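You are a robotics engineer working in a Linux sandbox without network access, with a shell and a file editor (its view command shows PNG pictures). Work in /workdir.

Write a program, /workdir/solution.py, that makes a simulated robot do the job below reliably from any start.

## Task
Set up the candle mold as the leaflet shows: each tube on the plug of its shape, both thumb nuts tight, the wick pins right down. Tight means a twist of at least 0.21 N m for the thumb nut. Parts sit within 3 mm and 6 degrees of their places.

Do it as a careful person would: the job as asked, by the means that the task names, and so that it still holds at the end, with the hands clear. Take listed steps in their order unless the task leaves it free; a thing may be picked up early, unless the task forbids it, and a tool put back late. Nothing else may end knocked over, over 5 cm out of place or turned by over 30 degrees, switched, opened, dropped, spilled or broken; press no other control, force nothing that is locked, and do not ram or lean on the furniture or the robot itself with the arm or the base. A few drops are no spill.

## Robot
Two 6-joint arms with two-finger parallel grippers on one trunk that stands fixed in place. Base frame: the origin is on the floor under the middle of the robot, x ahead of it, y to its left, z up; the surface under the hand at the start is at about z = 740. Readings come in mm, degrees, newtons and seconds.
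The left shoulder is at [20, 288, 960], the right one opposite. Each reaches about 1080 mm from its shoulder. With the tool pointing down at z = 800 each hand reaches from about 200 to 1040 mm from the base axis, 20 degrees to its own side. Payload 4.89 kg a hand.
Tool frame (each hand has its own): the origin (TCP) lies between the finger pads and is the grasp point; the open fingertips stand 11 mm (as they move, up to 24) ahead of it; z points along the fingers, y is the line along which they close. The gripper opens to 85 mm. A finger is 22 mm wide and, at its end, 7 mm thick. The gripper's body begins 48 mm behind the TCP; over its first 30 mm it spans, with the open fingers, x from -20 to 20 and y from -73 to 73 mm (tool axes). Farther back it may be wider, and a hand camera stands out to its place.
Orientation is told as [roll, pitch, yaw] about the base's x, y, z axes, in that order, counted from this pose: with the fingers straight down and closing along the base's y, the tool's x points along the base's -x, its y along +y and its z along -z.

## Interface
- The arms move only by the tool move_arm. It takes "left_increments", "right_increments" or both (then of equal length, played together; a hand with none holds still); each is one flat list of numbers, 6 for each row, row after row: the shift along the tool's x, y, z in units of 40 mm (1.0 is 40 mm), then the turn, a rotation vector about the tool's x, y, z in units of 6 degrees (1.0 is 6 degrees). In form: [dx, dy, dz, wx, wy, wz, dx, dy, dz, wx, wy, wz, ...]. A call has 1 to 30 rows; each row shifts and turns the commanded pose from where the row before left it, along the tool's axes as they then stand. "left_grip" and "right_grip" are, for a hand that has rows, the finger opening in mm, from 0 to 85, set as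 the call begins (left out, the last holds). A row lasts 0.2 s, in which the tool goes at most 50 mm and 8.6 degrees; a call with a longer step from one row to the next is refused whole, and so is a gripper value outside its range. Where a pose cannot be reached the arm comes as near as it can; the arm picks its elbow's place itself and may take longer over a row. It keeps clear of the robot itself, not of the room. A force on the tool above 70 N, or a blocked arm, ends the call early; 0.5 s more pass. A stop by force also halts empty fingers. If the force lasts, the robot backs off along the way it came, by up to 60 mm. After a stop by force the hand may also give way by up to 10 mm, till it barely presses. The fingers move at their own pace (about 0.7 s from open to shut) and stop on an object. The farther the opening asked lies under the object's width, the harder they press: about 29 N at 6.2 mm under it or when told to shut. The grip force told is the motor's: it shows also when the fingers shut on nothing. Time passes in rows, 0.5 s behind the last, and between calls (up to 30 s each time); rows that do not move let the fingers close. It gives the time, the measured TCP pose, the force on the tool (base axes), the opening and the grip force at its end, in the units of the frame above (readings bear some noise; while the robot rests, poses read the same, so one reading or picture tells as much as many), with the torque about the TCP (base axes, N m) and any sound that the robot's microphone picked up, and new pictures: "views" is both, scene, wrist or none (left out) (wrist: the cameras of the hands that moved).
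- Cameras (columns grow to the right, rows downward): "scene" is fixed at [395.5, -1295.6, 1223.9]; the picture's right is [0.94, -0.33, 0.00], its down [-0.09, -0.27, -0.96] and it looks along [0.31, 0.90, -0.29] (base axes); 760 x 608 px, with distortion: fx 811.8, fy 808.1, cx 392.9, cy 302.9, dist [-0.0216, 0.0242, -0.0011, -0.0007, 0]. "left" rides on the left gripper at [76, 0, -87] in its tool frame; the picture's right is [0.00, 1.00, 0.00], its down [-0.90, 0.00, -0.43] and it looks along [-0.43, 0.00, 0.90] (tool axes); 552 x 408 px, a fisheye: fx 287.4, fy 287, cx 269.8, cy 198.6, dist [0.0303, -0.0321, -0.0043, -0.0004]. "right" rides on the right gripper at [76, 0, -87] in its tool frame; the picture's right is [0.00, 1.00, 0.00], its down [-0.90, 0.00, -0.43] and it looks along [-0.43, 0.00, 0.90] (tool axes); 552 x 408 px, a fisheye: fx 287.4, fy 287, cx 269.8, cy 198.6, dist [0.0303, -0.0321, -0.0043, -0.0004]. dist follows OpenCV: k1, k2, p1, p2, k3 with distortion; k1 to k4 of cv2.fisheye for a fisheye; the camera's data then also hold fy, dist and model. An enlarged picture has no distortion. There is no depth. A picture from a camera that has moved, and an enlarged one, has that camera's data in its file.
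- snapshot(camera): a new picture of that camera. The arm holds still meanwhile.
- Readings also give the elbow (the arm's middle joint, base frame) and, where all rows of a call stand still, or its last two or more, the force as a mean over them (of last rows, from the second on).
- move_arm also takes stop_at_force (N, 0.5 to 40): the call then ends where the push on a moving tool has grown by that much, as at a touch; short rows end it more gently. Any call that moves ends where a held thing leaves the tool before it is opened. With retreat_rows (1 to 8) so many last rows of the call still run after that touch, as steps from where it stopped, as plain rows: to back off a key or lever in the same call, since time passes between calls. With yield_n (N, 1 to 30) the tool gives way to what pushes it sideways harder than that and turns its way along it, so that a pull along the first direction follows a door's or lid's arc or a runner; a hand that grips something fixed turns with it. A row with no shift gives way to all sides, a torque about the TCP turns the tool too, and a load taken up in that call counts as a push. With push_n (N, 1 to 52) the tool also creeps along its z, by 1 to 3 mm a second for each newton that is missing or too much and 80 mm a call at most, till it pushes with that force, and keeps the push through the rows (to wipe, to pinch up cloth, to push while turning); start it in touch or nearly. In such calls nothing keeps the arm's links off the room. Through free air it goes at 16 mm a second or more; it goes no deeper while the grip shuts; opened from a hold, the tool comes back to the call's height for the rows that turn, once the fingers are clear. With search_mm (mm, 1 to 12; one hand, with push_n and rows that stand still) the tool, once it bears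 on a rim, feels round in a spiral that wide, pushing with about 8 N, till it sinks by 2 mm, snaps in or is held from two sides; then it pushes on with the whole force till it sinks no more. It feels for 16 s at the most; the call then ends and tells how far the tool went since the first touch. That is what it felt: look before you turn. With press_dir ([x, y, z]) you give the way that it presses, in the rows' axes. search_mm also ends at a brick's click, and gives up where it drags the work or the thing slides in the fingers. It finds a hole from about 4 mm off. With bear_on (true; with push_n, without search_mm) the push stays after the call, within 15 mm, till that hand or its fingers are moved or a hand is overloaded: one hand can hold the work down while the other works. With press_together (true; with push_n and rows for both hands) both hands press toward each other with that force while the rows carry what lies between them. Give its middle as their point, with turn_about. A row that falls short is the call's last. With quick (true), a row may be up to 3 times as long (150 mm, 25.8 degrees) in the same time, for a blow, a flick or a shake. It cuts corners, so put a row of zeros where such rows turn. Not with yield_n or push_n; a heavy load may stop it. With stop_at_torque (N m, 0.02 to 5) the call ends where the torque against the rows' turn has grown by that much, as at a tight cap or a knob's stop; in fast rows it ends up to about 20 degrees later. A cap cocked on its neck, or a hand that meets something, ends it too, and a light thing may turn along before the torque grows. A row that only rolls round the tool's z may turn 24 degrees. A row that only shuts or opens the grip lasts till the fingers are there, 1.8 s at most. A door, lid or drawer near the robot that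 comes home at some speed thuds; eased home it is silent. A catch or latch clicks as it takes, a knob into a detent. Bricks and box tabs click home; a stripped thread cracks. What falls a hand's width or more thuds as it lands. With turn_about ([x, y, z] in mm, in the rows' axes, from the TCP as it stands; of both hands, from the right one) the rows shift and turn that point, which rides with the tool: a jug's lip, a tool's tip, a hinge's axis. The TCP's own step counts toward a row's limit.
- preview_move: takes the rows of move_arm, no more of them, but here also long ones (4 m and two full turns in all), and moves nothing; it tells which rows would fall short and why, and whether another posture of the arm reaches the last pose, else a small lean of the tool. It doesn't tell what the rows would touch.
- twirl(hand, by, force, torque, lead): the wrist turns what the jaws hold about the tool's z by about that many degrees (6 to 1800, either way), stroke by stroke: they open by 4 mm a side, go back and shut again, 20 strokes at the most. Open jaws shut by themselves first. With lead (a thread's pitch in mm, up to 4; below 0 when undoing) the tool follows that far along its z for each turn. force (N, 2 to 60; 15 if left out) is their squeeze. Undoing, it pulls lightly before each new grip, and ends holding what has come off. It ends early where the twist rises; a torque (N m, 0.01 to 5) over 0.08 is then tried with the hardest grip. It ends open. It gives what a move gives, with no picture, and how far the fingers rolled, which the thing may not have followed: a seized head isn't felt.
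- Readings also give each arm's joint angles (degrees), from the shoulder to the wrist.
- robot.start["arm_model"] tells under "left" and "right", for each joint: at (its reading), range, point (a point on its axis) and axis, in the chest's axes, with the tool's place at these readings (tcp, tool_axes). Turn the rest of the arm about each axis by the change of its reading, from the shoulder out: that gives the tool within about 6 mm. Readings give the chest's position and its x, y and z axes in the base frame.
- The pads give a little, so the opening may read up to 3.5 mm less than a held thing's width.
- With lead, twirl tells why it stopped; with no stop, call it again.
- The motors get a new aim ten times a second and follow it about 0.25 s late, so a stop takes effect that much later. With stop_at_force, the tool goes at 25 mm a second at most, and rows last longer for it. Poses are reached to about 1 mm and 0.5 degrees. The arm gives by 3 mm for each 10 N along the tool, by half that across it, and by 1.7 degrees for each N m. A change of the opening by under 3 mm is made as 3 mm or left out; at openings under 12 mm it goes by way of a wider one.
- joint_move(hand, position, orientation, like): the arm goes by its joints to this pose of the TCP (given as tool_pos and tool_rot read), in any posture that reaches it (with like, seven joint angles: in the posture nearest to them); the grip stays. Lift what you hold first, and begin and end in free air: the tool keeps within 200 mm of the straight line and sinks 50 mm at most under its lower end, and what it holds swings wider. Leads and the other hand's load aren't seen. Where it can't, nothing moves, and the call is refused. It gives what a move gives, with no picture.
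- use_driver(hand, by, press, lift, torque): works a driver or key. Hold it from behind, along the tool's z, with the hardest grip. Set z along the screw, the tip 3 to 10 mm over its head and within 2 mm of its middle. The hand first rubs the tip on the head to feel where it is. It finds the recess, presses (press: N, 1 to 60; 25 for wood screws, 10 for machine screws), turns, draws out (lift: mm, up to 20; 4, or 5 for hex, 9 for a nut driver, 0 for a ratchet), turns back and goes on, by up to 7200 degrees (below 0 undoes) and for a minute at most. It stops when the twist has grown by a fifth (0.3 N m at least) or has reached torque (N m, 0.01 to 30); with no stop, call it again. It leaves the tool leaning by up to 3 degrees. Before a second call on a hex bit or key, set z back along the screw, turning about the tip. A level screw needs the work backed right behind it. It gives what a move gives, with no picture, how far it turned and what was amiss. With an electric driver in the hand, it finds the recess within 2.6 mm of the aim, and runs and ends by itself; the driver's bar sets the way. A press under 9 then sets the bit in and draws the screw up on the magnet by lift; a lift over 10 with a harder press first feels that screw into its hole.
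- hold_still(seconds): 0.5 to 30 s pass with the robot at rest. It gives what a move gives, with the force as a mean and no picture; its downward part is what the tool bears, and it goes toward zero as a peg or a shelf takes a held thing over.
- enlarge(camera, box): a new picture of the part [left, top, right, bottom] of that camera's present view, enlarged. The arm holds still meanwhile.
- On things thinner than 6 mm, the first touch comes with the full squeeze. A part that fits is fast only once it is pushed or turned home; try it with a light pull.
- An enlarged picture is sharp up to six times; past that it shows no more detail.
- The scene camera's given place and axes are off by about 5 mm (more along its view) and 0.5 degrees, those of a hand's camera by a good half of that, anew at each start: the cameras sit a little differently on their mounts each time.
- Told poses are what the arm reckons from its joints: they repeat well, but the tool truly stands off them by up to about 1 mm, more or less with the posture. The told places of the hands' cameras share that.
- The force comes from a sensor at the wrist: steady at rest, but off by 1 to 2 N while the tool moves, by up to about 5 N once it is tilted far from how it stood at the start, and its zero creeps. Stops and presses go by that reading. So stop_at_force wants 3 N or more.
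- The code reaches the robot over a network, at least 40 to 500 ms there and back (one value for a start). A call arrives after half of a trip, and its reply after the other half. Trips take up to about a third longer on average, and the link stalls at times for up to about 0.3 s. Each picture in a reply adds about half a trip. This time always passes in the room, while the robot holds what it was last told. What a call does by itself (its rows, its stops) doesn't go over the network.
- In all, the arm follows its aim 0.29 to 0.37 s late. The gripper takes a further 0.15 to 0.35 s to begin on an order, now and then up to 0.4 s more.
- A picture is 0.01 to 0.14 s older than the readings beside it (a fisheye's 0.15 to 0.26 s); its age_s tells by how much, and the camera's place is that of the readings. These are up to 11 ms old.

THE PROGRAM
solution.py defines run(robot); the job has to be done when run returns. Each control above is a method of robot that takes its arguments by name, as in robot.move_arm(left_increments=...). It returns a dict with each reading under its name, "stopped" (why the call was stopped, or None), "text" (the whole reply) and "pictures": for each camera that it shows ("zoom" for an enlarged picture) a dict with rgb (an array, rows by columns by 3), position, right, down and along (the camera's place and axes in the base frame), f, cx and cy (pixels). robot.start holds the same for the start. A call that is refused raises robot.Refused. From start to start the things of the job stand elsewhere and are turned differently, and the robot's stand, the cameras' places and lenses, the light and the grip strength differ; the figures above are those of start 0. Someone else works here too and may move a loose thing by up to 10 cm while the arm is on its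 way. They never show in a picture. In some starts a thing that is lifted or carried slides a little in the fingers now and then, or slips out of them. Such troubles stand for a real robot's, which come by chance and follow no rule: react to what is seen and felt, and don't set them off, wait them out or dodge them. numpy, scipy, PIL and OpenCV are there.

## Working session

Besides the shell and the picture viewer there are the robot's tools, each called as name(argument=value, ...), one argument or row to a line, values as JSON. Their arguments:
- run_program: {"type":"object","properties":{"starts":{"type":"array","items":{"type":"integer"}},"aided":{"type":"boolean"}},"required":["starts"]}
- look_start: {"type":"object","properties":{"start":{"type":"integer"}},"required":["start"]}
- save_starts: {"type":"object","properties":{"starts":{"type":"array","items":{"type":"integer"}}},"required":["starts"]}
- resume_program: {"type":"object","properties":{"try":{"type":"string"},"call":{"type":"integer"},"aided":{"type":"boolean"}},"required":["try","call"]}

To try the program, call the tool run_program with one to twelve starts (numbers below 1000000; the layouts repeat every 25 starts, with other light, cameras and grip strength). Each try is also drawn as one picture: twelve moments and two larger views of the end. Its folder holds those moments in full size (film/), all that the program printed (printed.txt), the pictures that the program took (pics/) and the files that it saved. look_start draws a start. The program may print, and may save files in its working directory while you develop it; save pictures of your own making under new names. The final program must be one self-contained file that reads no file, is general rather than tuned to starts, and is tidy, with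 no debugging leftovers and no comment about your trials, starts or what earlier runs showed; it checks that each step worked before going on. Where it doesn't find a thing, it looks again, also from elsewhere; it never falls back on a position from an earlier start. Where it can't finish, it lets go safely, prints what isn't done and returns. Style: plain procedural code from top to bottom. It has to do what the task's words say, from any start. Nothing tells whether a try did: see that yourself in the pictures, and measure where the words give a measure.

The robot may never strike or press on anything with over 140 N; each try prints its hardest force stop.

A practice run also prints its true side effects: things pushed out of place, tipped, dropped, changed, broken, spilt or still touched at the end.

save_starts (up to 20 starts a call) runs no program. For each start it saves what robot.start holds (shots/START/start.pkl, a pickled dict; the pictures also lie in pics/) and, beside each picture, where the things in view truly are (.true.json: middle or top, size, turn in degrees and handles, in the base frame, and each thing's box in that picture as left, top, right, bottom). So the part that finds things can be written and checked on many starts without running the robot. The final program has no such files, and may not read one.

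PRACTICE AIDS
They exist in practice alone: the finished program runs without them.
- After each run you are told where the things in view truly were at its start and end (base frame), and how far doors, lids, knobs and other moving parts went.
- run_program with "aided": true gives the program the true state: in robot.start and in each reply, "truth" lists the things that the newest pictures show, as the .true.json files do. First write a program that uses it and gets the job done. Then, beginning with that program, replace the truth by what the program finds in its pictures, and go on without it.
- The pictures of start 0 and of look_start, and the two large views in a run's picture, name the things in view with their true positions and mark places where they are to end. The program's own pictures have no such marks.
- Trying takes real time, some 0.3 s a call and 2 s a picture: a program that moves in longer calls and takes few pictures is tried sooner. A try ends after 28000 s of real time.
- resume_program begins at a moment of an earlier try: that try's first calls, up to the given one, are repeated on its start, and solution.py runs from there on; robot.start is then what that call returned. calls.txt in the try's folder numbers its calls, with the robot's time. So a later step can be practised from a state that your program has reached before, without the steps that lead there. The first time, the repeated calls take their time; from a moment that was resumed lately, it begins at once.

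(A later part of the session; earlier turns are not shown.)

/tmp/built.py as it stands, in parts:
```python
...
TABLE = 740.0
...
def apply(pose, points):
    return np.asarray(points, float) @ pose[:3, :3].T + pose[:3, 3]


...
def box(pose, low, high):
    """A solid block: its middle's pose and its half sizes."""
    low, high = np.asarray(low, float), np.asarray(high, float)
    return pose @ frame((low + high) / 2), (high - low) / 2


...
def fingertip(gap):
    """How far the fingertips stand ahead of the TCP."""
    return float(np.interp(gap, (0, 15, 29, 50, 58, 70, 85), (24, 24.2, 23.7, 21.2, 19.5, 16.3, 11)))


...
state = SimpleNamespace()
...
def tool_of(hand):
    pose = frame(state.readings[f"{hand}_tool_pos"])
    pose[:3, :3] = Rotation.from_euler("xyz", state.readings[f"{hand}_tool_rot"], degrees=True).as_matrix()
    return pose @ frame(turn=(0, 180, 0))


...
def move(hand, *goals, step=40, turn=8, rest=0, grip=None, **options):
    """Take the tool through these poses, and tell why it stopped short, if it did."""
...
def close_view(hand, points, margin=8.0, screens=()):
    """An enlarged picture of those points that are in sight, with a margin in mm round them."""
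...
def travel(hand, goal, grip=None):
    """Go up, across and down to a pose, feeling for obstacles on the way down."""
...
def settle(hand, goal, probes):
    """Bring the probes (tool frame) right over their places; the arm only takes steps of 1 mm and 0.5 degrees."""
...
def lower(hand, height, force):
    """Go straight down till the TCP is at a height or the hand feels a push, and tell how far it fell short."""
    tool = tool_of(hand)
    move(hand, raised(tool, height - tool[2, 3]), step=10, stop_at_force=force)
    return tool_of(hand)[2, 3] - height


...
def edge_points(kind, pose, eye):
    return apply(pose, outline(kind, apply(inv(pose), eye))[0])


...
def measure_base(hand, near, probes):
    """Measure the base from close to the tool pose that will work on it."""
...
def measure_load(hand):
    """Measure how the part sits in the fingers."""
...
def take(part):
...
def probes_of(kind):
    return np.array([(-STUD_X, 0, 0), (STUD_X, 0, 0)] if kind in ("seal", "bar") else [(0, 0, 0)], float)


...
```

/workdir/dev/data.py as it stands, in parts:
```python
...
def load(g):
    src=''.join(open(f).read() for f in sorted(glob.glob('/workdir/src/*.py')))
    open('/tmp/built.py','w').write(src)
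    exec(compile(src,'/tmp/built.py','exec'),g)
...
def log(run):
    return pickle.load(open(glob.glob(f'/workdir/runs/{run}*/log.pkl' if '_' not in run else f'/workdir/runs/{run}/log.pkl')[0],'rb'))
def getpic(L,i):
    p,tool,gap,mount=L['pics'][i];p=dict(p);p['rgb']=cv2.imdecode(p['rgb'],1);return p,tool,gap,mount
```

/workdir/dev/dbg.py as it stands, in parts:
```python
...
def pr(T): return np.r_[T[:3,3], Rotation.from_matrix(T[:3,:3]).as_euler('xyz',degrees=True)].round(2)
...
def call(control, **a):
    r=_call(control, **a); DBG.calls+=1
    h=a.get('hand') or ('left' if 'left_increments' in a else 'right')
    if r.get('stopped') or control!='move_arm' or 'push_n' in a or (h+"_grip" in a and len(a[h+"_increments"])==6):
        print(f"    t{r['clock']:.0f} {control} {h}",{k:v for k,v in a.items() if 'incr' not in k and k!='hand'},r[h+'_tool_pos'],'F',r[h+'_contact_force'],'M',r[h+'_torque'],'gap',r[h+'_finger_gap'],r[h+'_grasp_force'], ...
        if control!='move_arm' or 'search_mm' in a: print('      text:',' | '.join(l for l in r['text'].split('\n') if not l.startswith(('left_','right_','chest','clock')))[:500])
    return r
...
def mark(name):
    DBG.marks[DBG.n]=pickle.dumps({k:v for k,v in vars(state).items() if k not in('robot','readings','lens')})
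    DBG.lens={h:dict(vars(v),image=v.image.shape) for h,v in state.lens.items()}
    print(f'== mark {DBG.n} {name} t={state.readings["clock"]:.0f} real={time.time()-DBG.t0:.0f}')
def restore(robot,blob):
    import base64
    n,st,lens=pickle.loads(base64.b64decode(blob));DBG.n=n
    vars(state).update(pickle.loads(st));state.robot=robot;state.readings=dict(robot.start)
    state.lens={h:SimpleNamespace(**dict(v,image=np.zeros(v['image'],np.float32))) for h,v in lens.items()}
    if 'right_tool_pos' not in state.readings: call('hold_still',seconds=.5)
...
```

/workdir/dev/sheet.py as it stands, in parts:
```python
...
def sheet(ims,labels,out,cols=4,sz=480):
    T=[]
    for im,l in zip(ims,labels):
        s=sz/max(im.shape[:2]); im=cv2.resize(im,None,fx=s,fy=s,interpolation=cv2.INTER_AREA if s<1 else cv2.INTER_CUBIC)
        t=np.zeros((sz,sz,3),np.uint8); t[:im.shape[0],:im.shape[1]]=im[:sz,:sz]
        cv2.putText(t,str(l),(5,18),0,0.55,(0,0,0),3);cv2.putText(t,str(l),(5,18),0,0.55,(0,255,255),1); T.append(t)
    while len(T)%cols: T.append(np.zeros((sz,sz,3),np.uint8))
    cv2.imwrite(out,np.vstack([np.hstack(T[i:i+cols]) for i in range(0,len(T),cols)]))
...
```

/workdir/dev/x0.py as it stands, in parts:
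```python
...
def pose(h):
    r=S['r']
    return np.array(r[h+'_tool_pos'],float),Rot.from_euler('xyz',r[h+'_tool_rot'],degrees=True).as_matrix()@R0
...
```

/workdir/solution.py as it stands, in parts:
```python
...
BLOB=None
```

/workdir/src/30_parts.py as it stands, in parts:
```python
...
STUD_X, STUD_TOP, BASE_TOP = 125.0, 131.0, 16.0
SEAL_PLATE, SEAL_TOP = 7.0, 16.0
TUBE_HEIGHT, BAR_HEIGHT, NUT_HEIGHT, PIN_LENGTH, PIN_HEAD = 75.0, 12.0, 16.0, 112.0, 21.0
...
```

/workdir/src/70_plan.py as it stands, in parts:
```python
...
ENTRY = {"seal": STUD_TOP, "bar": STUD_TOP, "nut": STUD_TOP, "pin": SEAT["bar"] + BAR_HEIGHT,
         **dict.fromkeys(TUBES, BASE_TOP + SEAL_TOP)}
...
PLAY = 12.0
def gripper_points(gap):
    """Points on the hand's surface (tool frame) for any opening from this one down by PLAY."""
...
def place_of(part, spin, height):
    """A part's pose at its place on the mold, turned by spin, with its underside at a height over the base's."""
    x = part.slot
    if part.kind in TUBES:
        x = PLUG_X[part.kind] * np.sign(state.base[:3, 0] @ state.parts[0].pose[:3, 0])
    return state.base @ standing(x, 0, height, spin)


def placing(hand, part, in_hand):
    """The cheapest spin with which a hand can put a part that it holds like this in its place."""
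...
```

```bash
cd /workdir; cat src/60_look.py src/70_plan.py src/80_job.py dev/dbg.py dev/e1.py dev/build.py
```

```text
# ---------------------------------------------------------------- looking for parts and measuring them

STATIONS = (("right", 660, -480, 0), ("right", 660, -150, 0), ("right", 850, -450, 150), ("right", 840, -130, 165),
            ("left", 660, 170, 0), ("left", 845, 150, -165))
WANTED = {"seal": 1, "round": 1, "hex": 1, "square": 1, "bar": 1, "nut": 2, "pin": 3}


def edge_points(kind, pose, eye):
    return apply(pose, outline(kind, apply(inv(pose), eye))[0])


def best_views(views, kind, pose):
    """Up to three views that show a part well, the fullest and nearest first."""
    def merit(view):
        eye = view.camera[:3, 3]
        return in_sight(view, edge_points(kind, pose, eye), 6).mean() ** 3 / norm(eye - pose[:3, 3]) ** 2
    views = sorted(views, key=merit, reverse=True)
    return [view for view in views[:3] if merit(view) >= 0.45 * merit(views[0])]


def recognise(views, kind, area):
    """Parts of a kind that stand or lie flat in an area, the best matched first."""
    turns = {"seal": [(roll, 0, 0) for roll in (0, -20, 20)], "hex": [(0, 0, yaw) for yaw in (0, 20, 40)],
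             "square": [(0, 0, yaw) for yaw in (0, 22, 45, 67)]}.get(kind, [(0, 0, 0)])
    ends = (0, 180) if kind == "seal" else (0,)
    slack = {"seal": (12, 8, 8, 6, 4, 3), "bar": (14, 8, 8, 2, 4, 3), "base": (8, 8, 3, 0.5, 0.5, 3),
             "hex": (6, 6, 2, 0.5, 0.5, 12), "square": (6, 6, 2, 0.5, 0.5, 12)}.get(kind, (6, 6, 2, 0.5, 0.5, 0.01))
    found = []
    for rough in candidates(views, kind, area, 2 if kind in ("base", "seal", "bar") else 6):
        first, *others = best_views(views, kind, rough)
        match = max((fit(kind, rough @ frame(turn=(0, 0, end)) @ frame(turn=turn), [first], slack, 10)
                     for end in ends for turn in turns), key=lambda match: match.share)
        checks = [fit(kind, match.pose, [view], (5, 5, 4, 1, 0.5, 1), 8).share for view in others]
        match.share = np.mean([match.share, *checks])
        found.append(match)
    return sorted(found, key=lambda match: -match.share)


def survey():
    views = {hand: [] for hand in HANDS}
    for hand, x, y, yaw in STATIONS:
        travel(hand, pointing_down(x, y, 1050, yaw), grip=85)
        views[hand].append(snapshot(hand))
    return views


def within_reach(hand, tool, spare=8):
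    """The tool pose, drawn toward the arm as far as is needed to reach it."""
    inward = unit((60, 420 if hand == "left" else -420, 0) - tool[:3, 3] * (1, 1, 0))
    while posture(hand, tool)[0] < spare:
        tool = frame(inward * 5) @ tool
    return tool


def calibrate(hand):
    """Find where the camera truly sits on the hand, by looking at the base while the hand turns and shifts."""
    centre = within_reach(hand, pointing_down(*state.base[:2, 3], 1000))
    straight = centre @ frame(turn=(0, 0, -posture(hand, centre)[1]))
    views = []
    for turn, shift in ((-115, 0), (115, 0), (0, 0), (0, 100)):
        travel(hand, straight @ frame((shift, 0, 0), (0, 0, turn)))
        views.append(close_view(hand, edge_points("base", state.base, tool_of(hand)[:3, 3]), 15))
    guess = standing(*state.base[:2, 3], TABLE, yaw_of(state.base))
    match = fit("base", guess, views, (8, 8, 0.05, 0.3, 0.3, 1.5), 12, mount_slack=(3, 3, 3, 0.4, 0.4, 0.4))
    if match.share < 0.5:
        raise Trouble("the base is not where it was seen")
    state.mount[hand] = match.mount @ state.mount[hand]
    state.base = match.pose


def screens_for(hand, tool, target):
    """What may hide a part from the hand camera: the load and the other parts."""
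    blocks = load_blocks(hand, tool)
    for part in state.parts:
        if part is not target and part.where == "mold":
            blocks += solids(part.kind, part.pose)
    return [(pose, half + 1) for pose, half in blocks]


def viewpoint(hand, kind, pose, near, probes, target=None):
    """The tool pose, turned like `near` and not far from it, whose picture pins down some points of a part best."""
    def doubt(tool):
        view = lens_view(hand, tool, gap_of(hand))
        eye = view.camera[:3, 3]
        points, tangent = outline(kind, apply(inv(pose), eye))[:2]
        points, tangent = apply(pose, points), tangent @ pose[:3, :3].T
        seen = in_sight(view, points, 12, screens_for(hand, tool, target))
        edges = SimpleNamespace(points=points[seen], across=unit(np.cross(points - eye, tangent))[seen])
        terms = motion_terms(edges, pose) * (1000 / norm(edges.points - eye, axis=1))[:, None]
        spread = inv(terms.T @ terms + 0.01 * np.eye(6))
        ends = SimpleNamespace(points=np.repeat(probes, 3, axis=0), across=np.tile(np.eye(3), (len(probes), 1)))
        levers = motion_terms(ends, pose)
        return np.sqrt(np.trace(levers @ spread @ levers.T) / len(probes)) + 0.001 * norm(tool - near)
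    options = [frame(pose[:3, :3] @ (x, y, z)) @ aloft(hand, near)
               for x in (-80, -40, 0, 40, 80) for y in (-70, -35, 0, 35, 70) for z in (0, 50)]
    return min((tool for tool in options if reachable(hand, tool)), key=doubt, default=aloft(hand, near))


def measure(hand, kind, guess, slack, reach, about=None, screens=(), margin=8.0):
    """Fit a part in a new enlarged picture."""
    eye = lens_view(hand, tool_of(hand), 0).camera[:3, 3]
    view = close_view(hand, edge_points(kind, guess, eye), margin, screens)
    return fit(kind, guess, [view], slack, reach, about, screens)


def measure_base(hand, near, probes):
    """Measure the base from close to the tool pose that will work on it."""
    travel(hand, viewpoint(hand, "base", state.base, near, apply(state.base, probes)))
    match = measure(hand, "base", state.base, (4, 4, 2, 0.3, 0.3, 1.5), 8, screens=screens_for(hand, tool_of(hand), None))
    if match.share < 0.4:
        raise Trouble("the base is not where it was seen")
    shift = match.pose @ inv(state.base)
    for part in state.parts:
        if part.where == "mold":
            part.pose = shift @ part.pose
    state.base = match.pose


def measure_load(hand):
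    """Measure how the part sits in the fingers."""
    part, tool = state.held[hand], tool_of(hand)
    squashed = np.diag([1, gap_of(hand) / WIDTH["seal"] if part.kind == "seal" else 1, 1, 1])
    match = measure(hand, part.kind, tool @ part.in_hand @ squashed, (3, 1, 3, 1, 3, 1), 6, about=tool)
    if match.share < 0.3:
        raise Trouble(f"the {part.kind} is not in the fingers as it should be")
    part.in_hand = inv(tool) @ match.pose @ inv(squashed)


# ---------------------------------------------------------------- choosing grips

SEAT = {"seal": BASE_TOP, "bar": BASE_TOP + SEAL_PLATE + TUBE_HEIGHT, "nut": STUD_TOP,
        "pin": BASE_TOP + SEAL_PLATE + TUBE_HEIGHT + BAR_HEIGHT + PIN_HEAD - PIN_LENGTH,
        **dict.fromkeys(TUBES, BASE_TOP + SEAL_PLATE)}
ENTRY = {"seal": STUD_TOP, "bar": STUD_TOP, "nut": STUD_TOP, "pin": SEAT["bar"] + BAR_HEIGHT,
         **dict.fromkeys(TUBES, BASE_TOP + SEAL_TOP)}
WIDTH = {"seal": 58.0, "bar": 24.0, "nut": 29.0, "pin": 15.0, **dict.fromkeys(TUBES, 50.0)}
PLAY = 12.0


def gripper_points(gap):
    """Points on the hand's surface (tool frame) for any opening from this one down by PLAY."""
    half, tip = gap / 2, fingertip(gap - PLAY)
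    spans = [((-11, 11), (half - 4, half + 6.5), (tip, tip)), ((-11, 11), (half, half + 13.5), (tip - 40, tip - 4)),
             ((-18, 18), (half - 10, half + 32), (tip - 42, tip - 42)), ((-20, 20), (0, half + 36), (-48, -48)),
             ((-57, 100), (0, 20), (-80, -80)), ((-38, 38), (0, 38), (-100, -100)), ((-60, 60), (0, 60), (-185, -185))]
    points = np.vstack([np.stack(np.meshgrid(*[np.linspace(low, high, int((high - low) / (7 if span[2][1] > -90 else 15)) + 1)
                                               for low, high in span]), -1).reshape(-1, 3) for span in spans])
    return np.vstack([points, points * (1, -1, 1)])


def crowding(tool, points, blocks):
    """A cost that grows as the hand comes near things, and is large where it would hit one."""
    points = apply(tool, points)
    cost = 100.0 * (points[:, 2].min() < TABLE)
    for block in blocks:
        if distance_to(block, tool[:3, 3]) < 200:
            room = distance_to(block, points).min()
            cost += max(0.0, 8 - room) * 0.5 + 100 * (room < 0)
    return cost


def obstacles(without):
    blocks = solids("base", state.base)
    for part in state.parts:
        if part is not without and part.where in ("table", "mold"):
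            blocks += solids(part.kind, part.pose)
            if part.kind == "pin" and part.where == "table" and lean_of(part.pose) < 20:
                blocks.append(box(part.pose, (-28, -28, -6), (28, 28, 30)))
    return blocks


def grip_on(x, floor, top, spin, tilt, width):
    """A tool pose in a part's frame with the pads on it between the heights floor and top."""
    pose = pointing_down(0, 0, 0, spin) @ frame(turn=(0, tilt, 0))
    tip_height = floor + 9 * abs(np.sin(np.radians(tilt)))
    middle = np.array([x, 0, min((floor + top) / 2, floor + 15)])
    pose[:3, 3] = middle + pose[:3, 2] * ((middle[2] - tip_height) / -pose[2, 2] - fingertip(width))
    return pose


def grips(kind):
    """The ways to hold an upright part, each with a cost."""
    floor, top = {"seal": (1.2, SEAL_PLATE), "bar": (2.5, BAR_HEIGHT), "nut": (3.0, NUT_HEIGHT),
                  "pin": (PIN_LENGTH - PIN_HEAD + 3.5, PIN_LENGTH)}.get(kind, (45.0, TUBE_HEIGHT))
    shifts = (0, -20, 20, -35, 35) if kind in ("seal", "bar") else (0,)
    tilts = (0,) if kind == "nut" else (0, -8, 8, -15, 15, -22, 22, -30, 30)
    return [(abs(x) / 8 + abs(tilt) / 4, grip_on(x, floor, top, spin, tilt, WIDTH[kind]))
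            for x in shifts for tilt in tilts for spin in spins(kind, True)]


def spins(kind, gripping=False):
    """The turns about its axis that leave a part as it was (or, gripping, its gripped faces)."""
    step = {"seal": 180, "bar": 180, "hex": 60, "square": 90}.get(kind, 15)
    return range(0, 360, step)


def place_of(part, spin, height):
    """A part's pose at its place on the mold, turned by spin, with its underside at a height over the base's."""
    x = part.slot
    if part.kind in TUBES:
        x = PLUG_X[part.kind] * np.sign(state.base[:3, 0] @ state.parts[0].pose[:3, 0])
    return state.base @ standing(x, 0, height, spin)


def placing(hand, part, in_hand):
    """The cheapest spin with which a hand can put a part that it holds like this in its place."""
    best, points, blocks = (np.inf, None), gripper_points(WIDTH[part.kind] + PLAY), obstacles(part)
    for spin in spins(part.kind):
        seated = place_of(part, spin, SEAT[part.kind]) @ inv(in_hand)
        hover = place_of(part, spin, ENTRY[part.kind] + 12) @ inv(in_hand)
        if reachable(hand, seated) and reachable(hand, hover):
            spare, last_joint = posture(hand, hover)
            cost = max(0, 30 - spare) / 10 + abs(last_joint) / 200
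            if cost < best[0]:
                best = min(best, (cost + crowding(seated, points, blocks), spin), key=lambda option: option[0])
    return best


def choose_grip(part, hands=HANDS):
    """The hand and the tool pose with which a part is best taken and put in its place."""
    points, blocks = gripper_points(WIDTH[part.kind] + PLAY), obstacles(part)
    options = []
    for hand in hands:
        for cost, grip in grips(part.kind):
            tool = part.pose @ grip
            if reachable(hand, tool) and reachable(hand, raised(tool, 55)):
                spare, last_joint = posture(hand, raised(tool, 55))
                options.append((cost + max(0, 30 - spare) / 10 + abs(last_joint) / 200, hand, grip))
    best, known = (np.inf, None, None), {}
    for cost, hand, grip in sorted(options, key=lambda option: option[0]):
        if cost < best[0]:
            cost += crowding(part.pose @ grip, points, blocks)
        if cost < best[0]:
            key = hand, round(lean_of(grip) * np.sign(grip[2, 0])), round(norm(grip[:2, 3]))
            if key not in known:
                known[key] = placing(hand, part, inv(grip))[0]
            best = min(best, (cost + known[key], hand, grip), key=lambda option: option[0])
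    return best


# ---------------------------------------------------------------- the job

LOOSE = {"seal": (6, 6, 5, 4, 2, 2), "bar": (8, 6, 5, 2, 2, 2), "hex": (6, 6, 2, 0.3, 0.3, 4),
         "square": (6, 6, 2, 0.3, 0.3, 4), "pin": (6, 6, 2, 1, 1, 0.01)}


def take(part):
    cost, hand, grip = choose_grip(part)
    print(part.kind, 'grip', hand, round(cost, 1), pr(part.pose @ grip))
    travel(hand, raised(part.pose @ grip, 55), grip=WIDTH[part.kind] + 25)
    match = measure(hand, part.kind, part.pose, LOOSE.get(part.kind, (6, 6, 2, 0.3, 0.3, 0.01)), 8)
    if match.share < 0.35:
        raise Trouble(f"the {part.kind} is not where it was seen")
    part.pose = match.pose
    tool = part.pose @ grip
    move(hand, raised(tool, 40), step=10, turn=3, grip=WIDTH[part.kind] + PLAY)
    move(hand, raised(tool, 35), step=10, turn=3)
    short = lower(hand, tool[2, 3], 5)
    set_gap(hand, 51 if part.kind == "seal" else 0)
    print('  short', short, 'gap', gap_of(hand))
    part.in_hand = inv(grip)
    state.held[hand], part.where = part, "hand"
    lift(hand, 50)
    move(hand, aloft(hand, tool_of(hand)), step=20, rest=1)
    print('  lifted', gap_of(hand), state.readings[hand + '_contact_force'], state.readings[hand + '_grasp_force'])
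    measure_load(hand)
    print('  in hand', pr(part.in_hand), pr(inv(grip)))
    return hand


def probes_of(kind):
    return np.array([(-STUD_X, 0, 0), (STUD_X, 0, 0)] if kind in ("seal", "bar") else [(0, 0, 0)], float)


def put(hand, part):
    kind = part.kind
    cost, spin = placing(hand, part, part.in_hand)
    hover = place_of(part, spin, ENTRY[kind] + 8)
    measure_base(hand, hover @ inv(part.in_hand), apply(inv(state.base) @ hover, probes_of(kind)))
    travel(hand, place_of(part, spin, ENTRY[kind] + 8) @ inv(part.in_hand))
    measure_load(hand)
    settle(hand, place_of(part, spin, ENTRY[kind] + 8) @ inv(part.in_hand), apply(part.in_hand, probes_of(kind)))
    print('  hover', pr(inv(state.base) @ tool_of(hand) @ part.in_hand))
    seated = place_of(part, spin, SEAT[kind]) @ inv(part.in_hand)
    lower(hand, seated[2, 3] - 5, 6)
    print('  touch', pr(inv(state.base) @ tool_of(hand) @ part.in_hand))
    if kind == 'nut':
        raise Trouble('nut')
    for f in (10, 25):
        move(hand, rest=10, push_n=f)
        print('  push', pr(inv(state.base) @ tool_of(hand) @ part.in_hand))
    lift(hand, 5)
    set_gap(hand, WIDTH[kind] + PLAY)
    part.pose, part.where, state.held[hand] = place_of(part, spin, SEAT[kind]), "mold", None
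    lift(hand, 40)


def begin(robot):
    state.robot, state.readings = robot, dict(robot.start)
    state.mount = {hand: np.eye(4) for hand in HANDS}
    state.held = dict.fromkeys(HANDS)
    state.lens = {hand: make_view(robot.start["pictures"][hand], tool_of(hand), 85, np.eye(4)) for hand in HANDS}
    state.parts = []


def find_all():
    views = survey()
    state.base = recognise(views["right"] + views["left"], "base", WORK_AREA)[0].pose
    for hand in reversed(HANDS):
        calibrate(hand)
    views = [remounted(view, state.mount[hand]) for hand in HANDS for view in views[hand]]
    for kind, count in WANTED.items():
        slots = {"nut": (-STUD_X, STUD_X), "pin": PLUG_X.values()}.get(kind, (0,))
        for match, slot in zip(recognise(views, kind, WORK_AREA), slots):
            print(kind, round(match.share, 2), pr(match.pose))
            state.parts.append(SimpleNamespace(kind=kind, pose=match.pose, slot=slot, where="table"))


# ================= development only
import pickle, os, time, traceback
np.set_printoptions(precision=2, suppress=True, linewidth=170)
DBG = SimpleNamespace(pics=[], fits=[], n=0, calls=0)
def pr(T): return np.r_[T[:3,3], Rotation.from_matrix(T[:3,:3]).as_euler('xyz',degrees=True)].round(2)
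_make_view = make_view
def make_view(picture, tool, gap, mount):
    v=_make_view(picture, tool, gap, mount); v.idx=len(DBG.pics)
    DBG.pics.append(({k:(cv2.imencode('.png',a)[1] if k=='rgb' else a) for k,a in picture.items()},tool,gap,mount.copy()))
    return v
_fit = fit
def fit(kind, guess, views, slack, reach, about=None, screens=(), mount_slack=None):
    m=_fit(kind, guess, views, slack, reach, about, screens, mount_slack)
    DBG.fits.append(dict(kind=kind,guess=guess,views=[v.idx for v in views],slack=slack,reach=reach,about=about,screens=screens,mount_slack=mount_slack,pose=m.pose,share=m.share,mount=m.mount))
    if views[0].fisheye is None: print(f'    fit#{len(DBG.fits)-1} {kind} pics{[v.idx for v in views]} share {m.share:.2f} n {m.support:.0f}',pr(m.pose),'d',pr(inv(guess)@m.pose))
    return m
_call = call
def call(control, **a):
    r=_call(control, **a); DBG.calls+=1
    h=a.get('hand') or ('left' if 'left_increments' in a else 'right')
    if r.get('stopped') or control!='move_arm' or 'push_n' in a or (h+"_grip" in a and len(a[h+"_increments"])==6):
        print(f"    t{r['clock']:.0f} {control} {h}",{k:v for k,v in a.items() if 'incr' not in k and k!='hand'},r[h+'_tool_pos'],'F',r[h+'_contact_force'],'M',r[h+'_torque'],'gap',r[h+'_finger_gap'],r[h+'_grasp_force'],(r['stopped'] or '')[:110])
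        if control!='move_arm' or 'search_mm' in a: print('      text:',' | '.join(l for l in r['text'].split('\n') if not l.startswith(('left_','right_','chest','clock')))[:500])
    return r
DBG.marks={}
class Counting:
    def __init__(s,r): s.r=r; s.start=r.start; s.Refused=r.Refused
    def __getattr__(s,n):
        def f(**k):
            DBG.n+=1; return getattr(s.r,n)(**k)
        return f
def mark(name):
    DBG.marks[DBG.n]=pickle.dumps({k:v for k,v in vars(state).items() if k not in('robot','readings','lens')})
    DBG.lens={h:dict(vars(v),image=v.image.shape) for h,v in state.lens.items()}
    print(f'== mark {DBG.n} {name} t={state.readings["clock"]:.0f} real={time.time()-DBG.t0:.0f}')
def restore(robot,blob):
    import base64
    n,st,lens=pickle.loads(base64.b64decode(blob));DBG.n=n
    vars(state).update(pickle.loads(st));state.robot=robot;state.readings=dict(robot.start)
    state.lens={h:SimpleNamespace(**dict(v,image=np.zeros(v['image'],np.float32))) for h,v in lens.items()}
    if 'right_tool_pos' not in state.readings: call('hold_still',seconds=.5)
def dump():
    pickle.dump(dict(pics=DBG.pics,fits=DBG.fits,marks=DBG.marks,lens=getattr(DBG,'lens',None)),open('log.pkl','wb'))
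def guarded(f):
    def run(robot):
        DBG.t0=time.time()
        try: f(Counting(robot))
        except Exception: print(traceback.format_exc()[-700:])
        finally: dump()
    return run
@guarded
def run(robot):
    if BLOB: restore(robot,BLOB)
    else: begin(robot);find_all()
    for part in state.parts:
        if part.where=='mold': continue
        mark(part.kind)
        h=part.where=='hand' and [h for h in HANDS if state.held[h] is part][0] or take(part)
        put(h,part)
"""python3 dev/build.py [RUN:MARK] [extra files]: concatenate src/*.py (+ extras) into solution.py"""
import glob,sys,pickle,base64
a=sys.argv[1:];tail='\nBLOB=None\n' if a else ''
if a and ':' in a[0]:
    r,n=a.pop(0).split(':');L=pickle.load(open(f'/workdir/runs/{r}/log.pkl','rb'))
    tail='\nBLOB=%r\n'%base64.b64encode(pickle.dumps((int(n),L['marks'][int(n)],L['lens'])))
open('/workdir/solution.py','w').write(''.join(open(f).read() for f in sorted(glob.glob('/workdir/src/*.py'))+a)+tail)
```

```bash
cd /workdir; ls runs; ls runs/013_start0 runs/013_start0/film; tail -30 runs/013_start0/printed.txt; cat dev/data.py dev/draw.py dev/sheet.py; python3 -c "
import json;d=json.load(open('shots/0/pics/'+__import__('os').listdir('shots/0/pics')[0]))" 2>/dev/null; ls shots/0 shots/0/pics
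```

```text
003_start0
004_start0
005_start0
006_start0
006_start1
006_start10
006_start11
006_start2
006_start3
006_start4
006_start5
006_start6
006_start7
006_start8
006_start9
007_start13
007_start14
007_start15
007_start16
007_start17
007_start18
007_start19
007_start20
007_start21
007_start22
007_start23
007_start24
008_start0
009_start0
010_start0
011_start0
011_start1
011_start13
011_start17
011_start2
011_start21
011_start22
011_start4
011_start5
011_start7
011_start8
011_start9
012_start0
013_start0
runs/013_start0:
calls.txt
film
film.png
log.pkl
pics
printed.txt
solution.py

runs/013_start0/film:
00_0s.png
01_26s.png
02_54s.png
03_73s.png
04_106s.png
05_125s.png
06_162s.png
07_192s.png
08_227s.png
09_270s.png
10_325s.png
11_371s.png
  hover [ -0.35  -0.35 139.24  -0.11   0.16 179.85]
    t341 move_arm right {'stop_at_force': 6} [762.6, -25.2, 868.5] F [0.5, 0.1, 0.9] M [-0.08, -0.01, 0.02] gap 23.9 29.2 stopped in row 5 (right hand): the force on the tool changed by as much as was asked; the commanded pose now l
  touch [ -0.14   0.   101.66  -0.22  -0.44 179.95]
    t344 move_arm right {'push_n': 10} [762.7, -25.1, 868.4] F [-1.4, -0.4, 7.8] M [-0.12, -0.04, 0.0] gap 23.9 28.5 
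  push [ -0.06  -0.16 101.56  -0.12  -0.44 179.95]
    t346 move_arm right {'push_n': 25} [762.7, -24.7, 863.8] F [-4.2, -1.1, 24.7] M [0.08, 0.19, 0.03] gap 23.9 28.9 
  push [  0.57  -0.33  96.94   0.09   0.06 179.95]
    t350 move_arm right {'right_grip': 36.0} [762.7, -24.7, 863.9] F [0.3, -0.1, 0.6] M [0.02, 0.03, 0.0] gap 36.3 0.0 
== mark 159 nut t=352 real=335
nut grip right 0.0 [ 802.73 -221.22  766.08 -180.      0.01 -180.  ]
    fit#137 nut pics[36] share 0.66 n 61 [ 803.23 -221.08  739.29   -0.02    0.01   -0.  ] d [ 0.49  0.14 -0.09 -0.02  0.02 -0.  ]
    t365 move_arm right {'stop_at_force': 5} [803.1, -222.3, 798.7] F [0.0, -3.5, 0.2] M [0.18, 0.02, 0.04] gap 40.7 0.0 stopped in row 2 (right hand): the force on the tool changed by as much as was asked; the commanded pose now l
    t366 move_arm right {'right_grip': 0.0} [802.7, -221.2, 799.9] F [0.3, -0.6, 0.4] M [0.08, 0.03, 0.01] gap 0.0 17.4 
  short 32.7083079454369 gap 0.0
  lifted 0.0 [0.4, 0.1, -0.4] 17.7
    fit#138 nut pics[37] share 0.15 n 4 [ 801.06 -221.67  888.36   -0.3    -0.09    0.1 ] d [-2.14 -0.02 -1.24 -0.    0.11  0.  ]
Traceback (most recent call last):
  File "solution.py", line 971, in run
    try: f(Counting(robot))
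         ~^^^^^^^^^^^^^^^^^
  File "solution.py", line 982, in run
    h=part.where=='hand' and [h for h in HANDS if state.held[h] is part][0] or take(part)
                                                                               ~~~~^^^^^^
  File "solution.py", line 872, in take
    measure_load(hand)
    ~~~~~~~~~~~~^^^^^^
  File "solution.py", line 731, in measure_load
    raise Trouble(f"the {part.kind} is not in the fingers as it should be")
<run_path>.Trouble: the nut is not in the fingers as it should be

import json,pickle,glob,numpy as np,sys,os
np.set_printoptions(suppress=True,linewidth=200,precision=2)
AB={'mold base':'base','mold seal':'seal','clamp bar':'bar','parts rest':'rest','thumb nut':'nut','wick pin':'pin','hexagonal mold tube':'hex','round mold tube':'round','square mold tube':'square'}
def truth(s):
    seen={}
    for c in('scene','left','right'):
        for t in json.load(open(f'/workdir/shots/{s%25}/pics/000_{c}.true.json'))['things']:
            t['kind']=AB.get(t['name'],t['name']); seen[(t['name'],tuple(t['centre']))]=t
    return list(seen.values())
def survey(s):
    return pickle.load(open(glob.glob(f'/workdir/runs/00[67]_start{s}/log.pkl')[0],'rb'))
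STARTS=[s for s in range(25) if s!=12]
def load(g):
    src=''.join(open(f).read() for f in sorted(glob.glob('/workdir/src/*.py')))
    open('/tmp/built.py','w').write(src)
    exec(compile(src,'/tmp/built.py','exec'),g)
import cv2
def log(run):
    return pickle.load(open(glob.glob(f'/workdir/runs/{run}*/log.pkl' if '_' not in run else f'/workdir/runs/{run}/log.pkl')[0],'rb'))
def getpic(L,i):
    p,tool,gap,mount=L['pics'][i];p=dict(p);p['rgb']=cv2.imdecode(p['rgb'],1);return p,tool,gap,mount
import sys;sys.path.insert(0,'/workdir/dev')
from data import *
from sheet import sheet
load(globals())
def overlay(view,kind,pose,screens=(),size=520,crop=True):
    im=np.clip(view.image,0,255).astype(np.uint8)[:,:,::-1]
    e=find_edges(view,kind,pose,.6,screens)
    if e is None: return im
    u=project(view,e.points);lo=np.maximum(u.min(0)-12,0).astype(int);hi=(u.max(0)+12).astype(int)
    if not crop: lo=np.array([0,0]);hi=np.array(im.shape[1::-1])
    im=im[lo[1]:hi[1],lo[0]:hi[0]];k=size/max(im.shape[:2]);im=cv2.resize(im,None,fx=k,fy=k,interpolation=cv2.INTER_CUBIC)
    j=np.arange(len(u)),(e.clarity/(1+(e.offset/(.1+.5*e.grain[:,None]))**2)**2).argmax(1)
    for p,o,g,c in zip((u-lo+.5)*k,e.offset[j],e.grain,e.clarity[j]):
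        cv2.circle(im,(int(p[0]),int(p[1])),1,(0,255,0) if c>0 and abs(o)<.1+.5*g else (255,255,0) if c>0 and abs(o)<.3+1.5*g else (0,0,255),-1)
    return im
if __name__=='__main__':
    L=log(sys.argv[1]);ims=[];lab=[]
    for n in eval(sys.argv[2]):
        F=L['fits'][n]
        for i in F['views']:
            p,tool,gap,mount=getpic(L,i);v=make_view(p,tool,gap,F['mount']@mount)
            ims.append(overlay(v,F['kind'],F['pose'],F['screens'],crop=False));lab.append(f"f{n} p{i} {F['kind']} {F['share']:.2f}")
    sheet(ims,lab,'/workdir/v/s.jpg',min(3,len(ims)),520)
import pickle,sys,cv2,numpy as np
def sheet(ims,labels,out,cols=4,sz=480):
    T=[]
    for im,l in zip(ims,labels):
        s=sz/max(im.shape[:2]); im=cv2.resize(im,None,fx=s,fy=s,interpolation=cv2.INTER_AREA if s<1 else cv2.INTER_CUBIC)
        t=np.zeros((sz,sz,3),np.uint8); t[:im.shape[0],:im.shape[1]]=im[:sz,:sz]
        cv2.putText(t,str(l),(5,18),0,0.55,(0,0,0),3);cv2.putText(t,str(l),(5,18),0,0.55,(0,255,255),1); T.append(t)
    while len(T)%cols: T.append(np.zeros((sz,sz,3),np.uint8))
    cv2.imwrite(out,np.vstack([np.hstack(T[i:i+cols]) for i in range(0,len(T),cols)]))
if __name__=='__main__':
    L=pickle.load(open(sys.argv[1],'rb'))
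    idx=eval(sys.argv[2]) if len(sys.argv)>2 else range(len(L))
    cols=int(sys.argv[3]) if len(sys.argv)>3 else 4
    sz=int(sys.argv[4]) if len(sys.argv)>4 else 480
    sheet([L[i]['rgb'][:,:,::-1] for i in idx],[f"{i} {L[i]['tag']}" for i in idx],'v/s.jpg',cols,sz)
shots/0:
pics
start.pkl

shots/0/pics:
000_left.json
000_left.png
000_left.true.json
000_right.json
000_right.png
000_right.true.json
000_scene.json
000_scene.png
000_scene.true.json
```

View /workdir/start0/pics/000_scene.png

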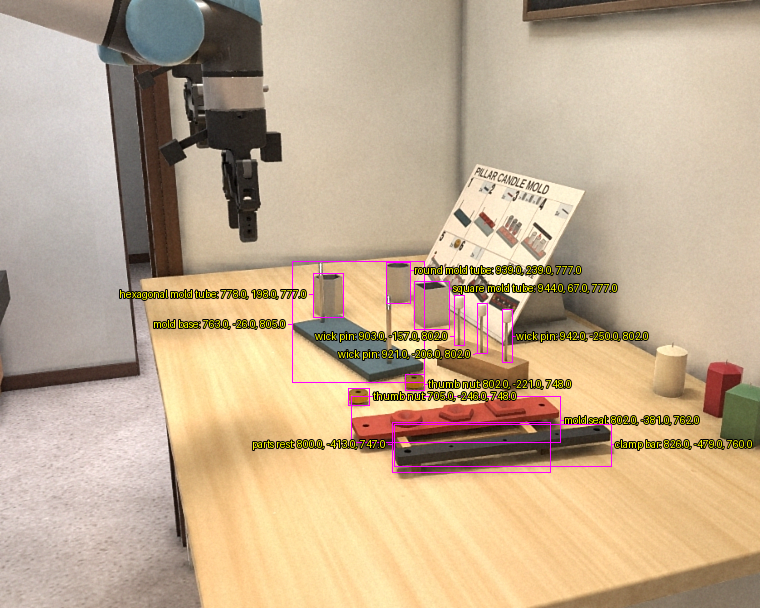

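```bash
cd /workdir; python3 - <<'E'
import re
p='src/70_plan.py';s=open(p).read()
a=s.index('def gripper_points');b=s.index('def crowding')
s=s[:a]+'''def gripper_points(gap):
    """Points on the hand's surface (tool frame) for any opening from this one down by PLAY."""
    half, tip = gap / 2, fingertip(gap - PLAY)
    slices = [((-11, 11), (half - 4, half + 7), tip), ((-11, 11), (half, half + 13.5), tip - 5),
              ((-11, 11), (half, half + 13.5), tip - 20), ((-14, 14), (half, half + 22), tip - 36),
              ((-19, 19), (half - 10, half + 32), tip - 45), ((-20, 20), (0, max(half + 32, 62)), -48),
              ((-20, 20), (0, max(half + 32, 69)), -62), ((-57, 100), (0, 20), -80), ((-38, 38), (0, 38), -100),
              ((-60, 60), (0, 60), -185)]
    points = np.vstack([np.stack(np.meshgrid(*[np.linspace(low, high, int((high - low) / (7 if z > -70 else 14)) + 2)
                                               for low, high in (x, y)], [z]), -1).reshape(-1, 3) for x, y, z in slices])
    return np.vstack([points, points * (1, -1, 1)])


'''+s[b:]
s=s.replace('''                blocks.append(box(part.pose, (-28, -28, -6), (28, 28, 30)))
    return blocks''','''                blocks.append(box(part.pose, (-28, -28, -6), (28, 28, 30)))
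            if part.kind == "bar":
                blocks.append(box(part.pose, (-140, -12, TABLE - part.pose[2, 3]), (140, 12, 0)))
    return blocks''')
open(p,'w').write(s)
p='src/30_parts.py';s=open(p).read()
s=s.replace('SEAL_PLATE, SEAL_TOP = 7.0, 16.0','SEAL_PLATE, SEAL_TOP = 8.0, 16.0')
open(p,'w').write(s)
E
cat > dev/e2.py <<'E'
def tw(hand,**k):
    r=call('twirl',hand=hand,**k); print('   rel',pr(inv(state.base)@tool_of(hand)@state.ih))
@guarded
def run(robot):
    restore(robot,BLOB)
    part=[p for p in state.parts if p.kind=='nut'][0]
    hand=take(part);kind='nut'
    cost, spin = placing(hand, part, part.in_hand)
    hover = place_of(part, spin, ENTRY[kind] + 8)
    measure_base(hand, hover @ inv(part.in_hand), apply(inv(state.base) @ hover, probes_of(kind)))
    travel(hand, place_of(part, spin, ENTRY[kind] + 8) @ inv(part.in_hand))
    measure_load(hand)
    settle(hand, place_of(part, spin, ENTRY[kind] + 8) @ inv(part.in_hand), apply(part.in_hand, probes_of(kind)))
    print('  hover', pr(inv(state.base) @ tool_of(hand) @ part.in_hand))
    seated = place_of(part, spin, 111) @ inv(part.in_hand)
    lower(hand, seated[2, 3], 4)
    print('  touch', pr(inv(state.base) @ tool_of(hand) @ part.in_hand))
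    state.ih=part.in_hand
    mark('nut touch')
    close_view(hand,edge_points('nut',tool_of(hand)@part.in_hand,tool_of(hand)[:3,3]),15)
    move(hand,rest=5,push_n=5)
    print('  push', pr(inv(state.base) @ tool_of(hand) @ part.in_hand))
    tw(hand,by=360,lead=1.25)
    close_view(hand,edge_points('nut',tool_of(hand)@part.in_hand,tool_of(hand)[:3,3]),15)
    tw(hand,by=720,lead=1.25)
    close_view(hand,edge_points('nut',tool_of(hand)@part.in_hand,tool_of(hand)[:3,3]),15)
E
python3 dev/build.py 013_start0:159 dev/dbg.py dev/e2.py; sed -n 155,162p runs/013_start0/calls.txt | cut -c1-200
```

```text
155 343.5 s move_arm
156 346.3 s move_arm
157 347.4 s move_arm
158 349.6 s move_arm
159 351.5 s move_arm
160 355.4 s move_arm
161 360.2 s move_arm
162 360.4 s enlarge
```

resume_program(
  try="013_start0",
  call=159,
)

```text
start 0: the program ran to its end; ended at 471 s after 25 calls; force stops 0; side effects: none; picture: runs/014_start0/film.png
truly, at the start (base frame, mm): mold base middle [763.0, -26.0, 805.0], turned -79.0 degrees; mold seal middle [802.0, -381.0, 762.0], turned -4.0 degrees; round mold tube middle [939.0, 239.0, 777.0], turned -18.0 degrees; hexagonal mold tube middle [778.0, 198.0, 777.0], turned -79.0 degrees; square mold tube middle [944.0, 67.0, 777.0], turned 3.0 degrees; clamp bar middle [826.0, -479.0, 760.0], turned 174.0 degrees; wick pin middle [903.0, -157.0, 802.0], turned -67.0 degrees; wick pin middle [921.0, -206.0, 802.0], turned -67.0 degrees; wick pin middle [942.0, -250.0, 802.0], turned -67.0 degrees; thumb nut middle [705.0, -246.0, 748.0], turned -55.0 degrees; thumb nut middle [802.0, -221.0, 748.0], turned -92.0 degrees; parts rest middle [800.0, -413.0, 747.0], turned -4.0 degrees
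truly, at the end (base frame, mm): mold base middle [763.0, -26.0, 805.0], turned -79.0 degrees; mold seal middle [763.0, -26.0, 764.0], turned 101.0 degrees; round mold tube middle [776.0, -95.0, 802.0], turned -54.0 degrees; hexagonal mold tube middle [763.0, -26.0, 802.0], turned -139.0 degrees; square mold tube middle [750.0, 42.0, 802.0], turned -79.0 degrees; clamp bar middle [763.0, -26.0, 845.0], turned -79.0 degrees; wick pin middle [903.0, -157.0, 802.0], turned -67.0 degrees; wick pin middle [921.0, -206.0, 802.0], turned -67.0 degrees; wick pin middle [942.0, -250.0, 802.0], turned -67.0 degrees; thumb nut middle [705.0, -246.0, 748.0], turned -55.0 degrees; thumb nut middle [786.0, -149.0, 863.0], turned -49.0 degrees; pin block middle [923.0, -205.0, 758.0], turned -67.0 degrees; parts rest middle [800.0, -414.0, 747.0], turned -4.0 degrees; mold leaflet middle [1104.0, 113.0, 873.0], turned -89.0 degrees; round pillar candle middle [1155.0, -370.0, 775.0], turned -130.0 degrees
nut grip right 0.2 [ 802.73 -221.22  766.08  180.      0.01  150.  ]
    fit#0 nut pics[0] share 0.69 n 65 [ 802.66 -221.07  739.48   -0.01   -0.     -0.  ] d [-0.08  0.16  0.1  -0.01  0.01 -0.  ]
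    t368 move_arm right {'right_grip': 0.0} [802.8, -221.0, 766.5] F [0.3, 0.0, 0.9] M [0.01, 0.03, 0.0] gap 29.2 28.8 
  short 0.4201608283169662 gap 29.2
  lifted 29.2 [0.4, -0.3, -1.2] 29.1
    fit#1 nut pics[1] share 0.53 n 28 [ 801.8  -221.48  888.23   -0.11    0.      0.1 ] d [-0.06 -0.41 -0.36 -0.16 -0.08 -0.  ]
  in hand [ -0.15  -0.38  27.06 179.84   0.08 150.  ] [  0.   -0.   26.7 180.    0.  150. ]
    fit#2 base pics[2] share 0.93 n 135 [763.79 -26.82 739.99   0.09   0.14 100.63] d [ 0.25 -0.34 -0.15  0.08  0.12 -0.06]
    fit#3 nut pics[3] share 0.61 n 34 [ 786.43 -149.68  878.92    0.04    0.32   40.5 ] d [-0.33 -0.23 -0.22  0.    0.06 -0.  ]
  hover [-125.09    0.48  138.82    0.12    0.18  -60.13]
    t384 move_arm right {'stop_at_force': 4} [787.5, -148.8, 885.1] F [0.2, -0.2, 1.2] M [0.04, -0.06, 0.0] gap 29.2 28.1 stopped in row 3 (right hand): the force on the tool changed by as much as was asked; the commanded pose now l
  touch [-125.3    -0.46  117.52    0.07    0.09  -60.13]
== mark 178 nut touch t=384 real=44
    t386 move_arm right {'push_n': 5} [787.5, -148.8, 885.1] F [2.2, -1.5, 4.4] M [0.07, -0.04, -0.01] gap 29.2 28.7 
  push [-125.35   -0.51  117.52   -0.06    0.05  -60.13]
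    t416 twirl right {'by': 360, 'lead': 1.25} [786.9, -148.9, 883.2] F [0.2, -0.1, 0.4] M [0.03, 0.01, -0.02] gap 44.3 0.1 
      text: fingers rolled: 360.0 | strokes: 4
   rel [-125.29    0.28  115.62    0.22    0.35  -59.93]
    t471 twirl right {'by': 720, 'lead': 1.25} [786.1, -149.2, 880.2] F [0.4, 0.4, 0.2] M [-0.06, 0.03, -0.01] gap 44.3 0.1 
      text: fingers rolled: 720.0 | strokes: 6
   rel [-125.14    1.31  112.62    0.94    0.4   -59.73]
```

```bash
cd /workdir; cat > dev/pics.py <<'E'
import sys;sys.path.insert(0,'/workdir/dev')
from data import *
from sheet import sheet
L=log(sys.argv[1]);idx=eval(sys.argv[2]) if len(sys.argv)>2 else range(len(L['pics']))
sheet([getpic(L,i)[0]['rgb'][:,:,::-1] for i in idx],[str(i) for i in idx],'/workdir/v/s.jpg',int(sys.argv[3]) if len(sys.argv)>3 else 3,int(sys.argv[4]) if len(sys.argv)>4 else 450)
E
python3 dev/pics.py 014_start0 "[1,2,3,4,5,6]"; cat runs/014_start0/calls.txt | tail -30
```

```text
155 343.5 s move_arm
156 346.3 s move_arm
157 347.4 s move_arm
158 349.6 s move_arm
159 351.5 s move_arm
160 356.2 s move_arm
161 361.1 s move_arm
162 361.4 s enlarge
163 363.5 s move_arm
164 364.5 s move_arm
165 366.8 s move_arm
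166 368.2 s move_arm
167 370.5 s move_arm
168 372.5 s move_arm
169 372.7 s enlarge
170 375.4 s move_arm
171 375.5 s enlarge
172 377.3 s move_arm
173 378.7 s move_arm
174 378.9 s enlarge
175 380.1 s move_arm
176 381.1 s move_arm
177 382.2 s move_arm
178 384.2 s move_arm
179 384.3 s enlarge
180 386.3 s move_arm
181 416.5 s twirl
182 416.7 s enlarge
183 471.2 s twirl
184 471.3 s enlarge
```

View /workdir/v/s.jpg

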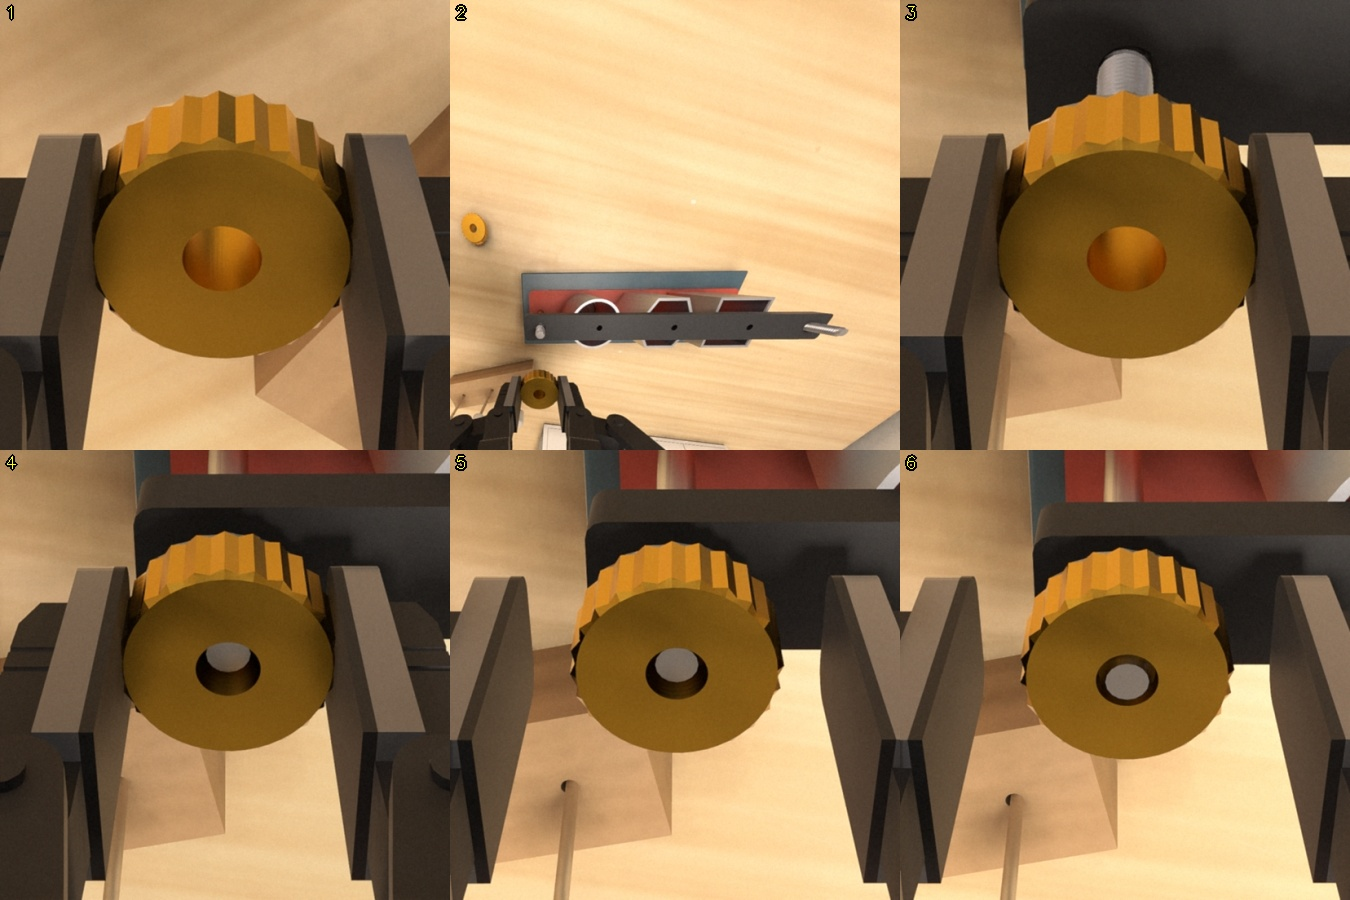

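```bash
cd /workdir; cat > dev/e2.py <<'E'
def tw(hand,**k):
    r=call('twirl',hand=hand,**k); print('   rel',pr(inv(state.base)@tool_of(hand)@state.ih)); print({k:v for k,v in r.items() if not k.startswith(('left','right','chest'))}.keys())
    return r
@guarded
def run(robot):
    restore(robot,BLOB)
    part=state.held['right'];hand='right'
    move(hand,rest=5,push_n=5)
    for i in range(3):
        r=tw(hand,by=1800,lead=1.25,torque=0.3)
        close_view(hand,edge_points('nut',tool_of(hand)@part.in_hand,tool_of(hand)[:3,3]),15)
        if r['fingers rolled']<1700 if 'fingers rolled' in r else 'twist' in r['text']: break
    print(r['text'])
    mark('tight')
    r=tw(hand,by=60,lead=1.25,torque=0.3)
    print(r['text'])
E
python3 dev/build.py 014_start0:178 dev/dbg.py dev/e2.py
```

```text
(no output)
```

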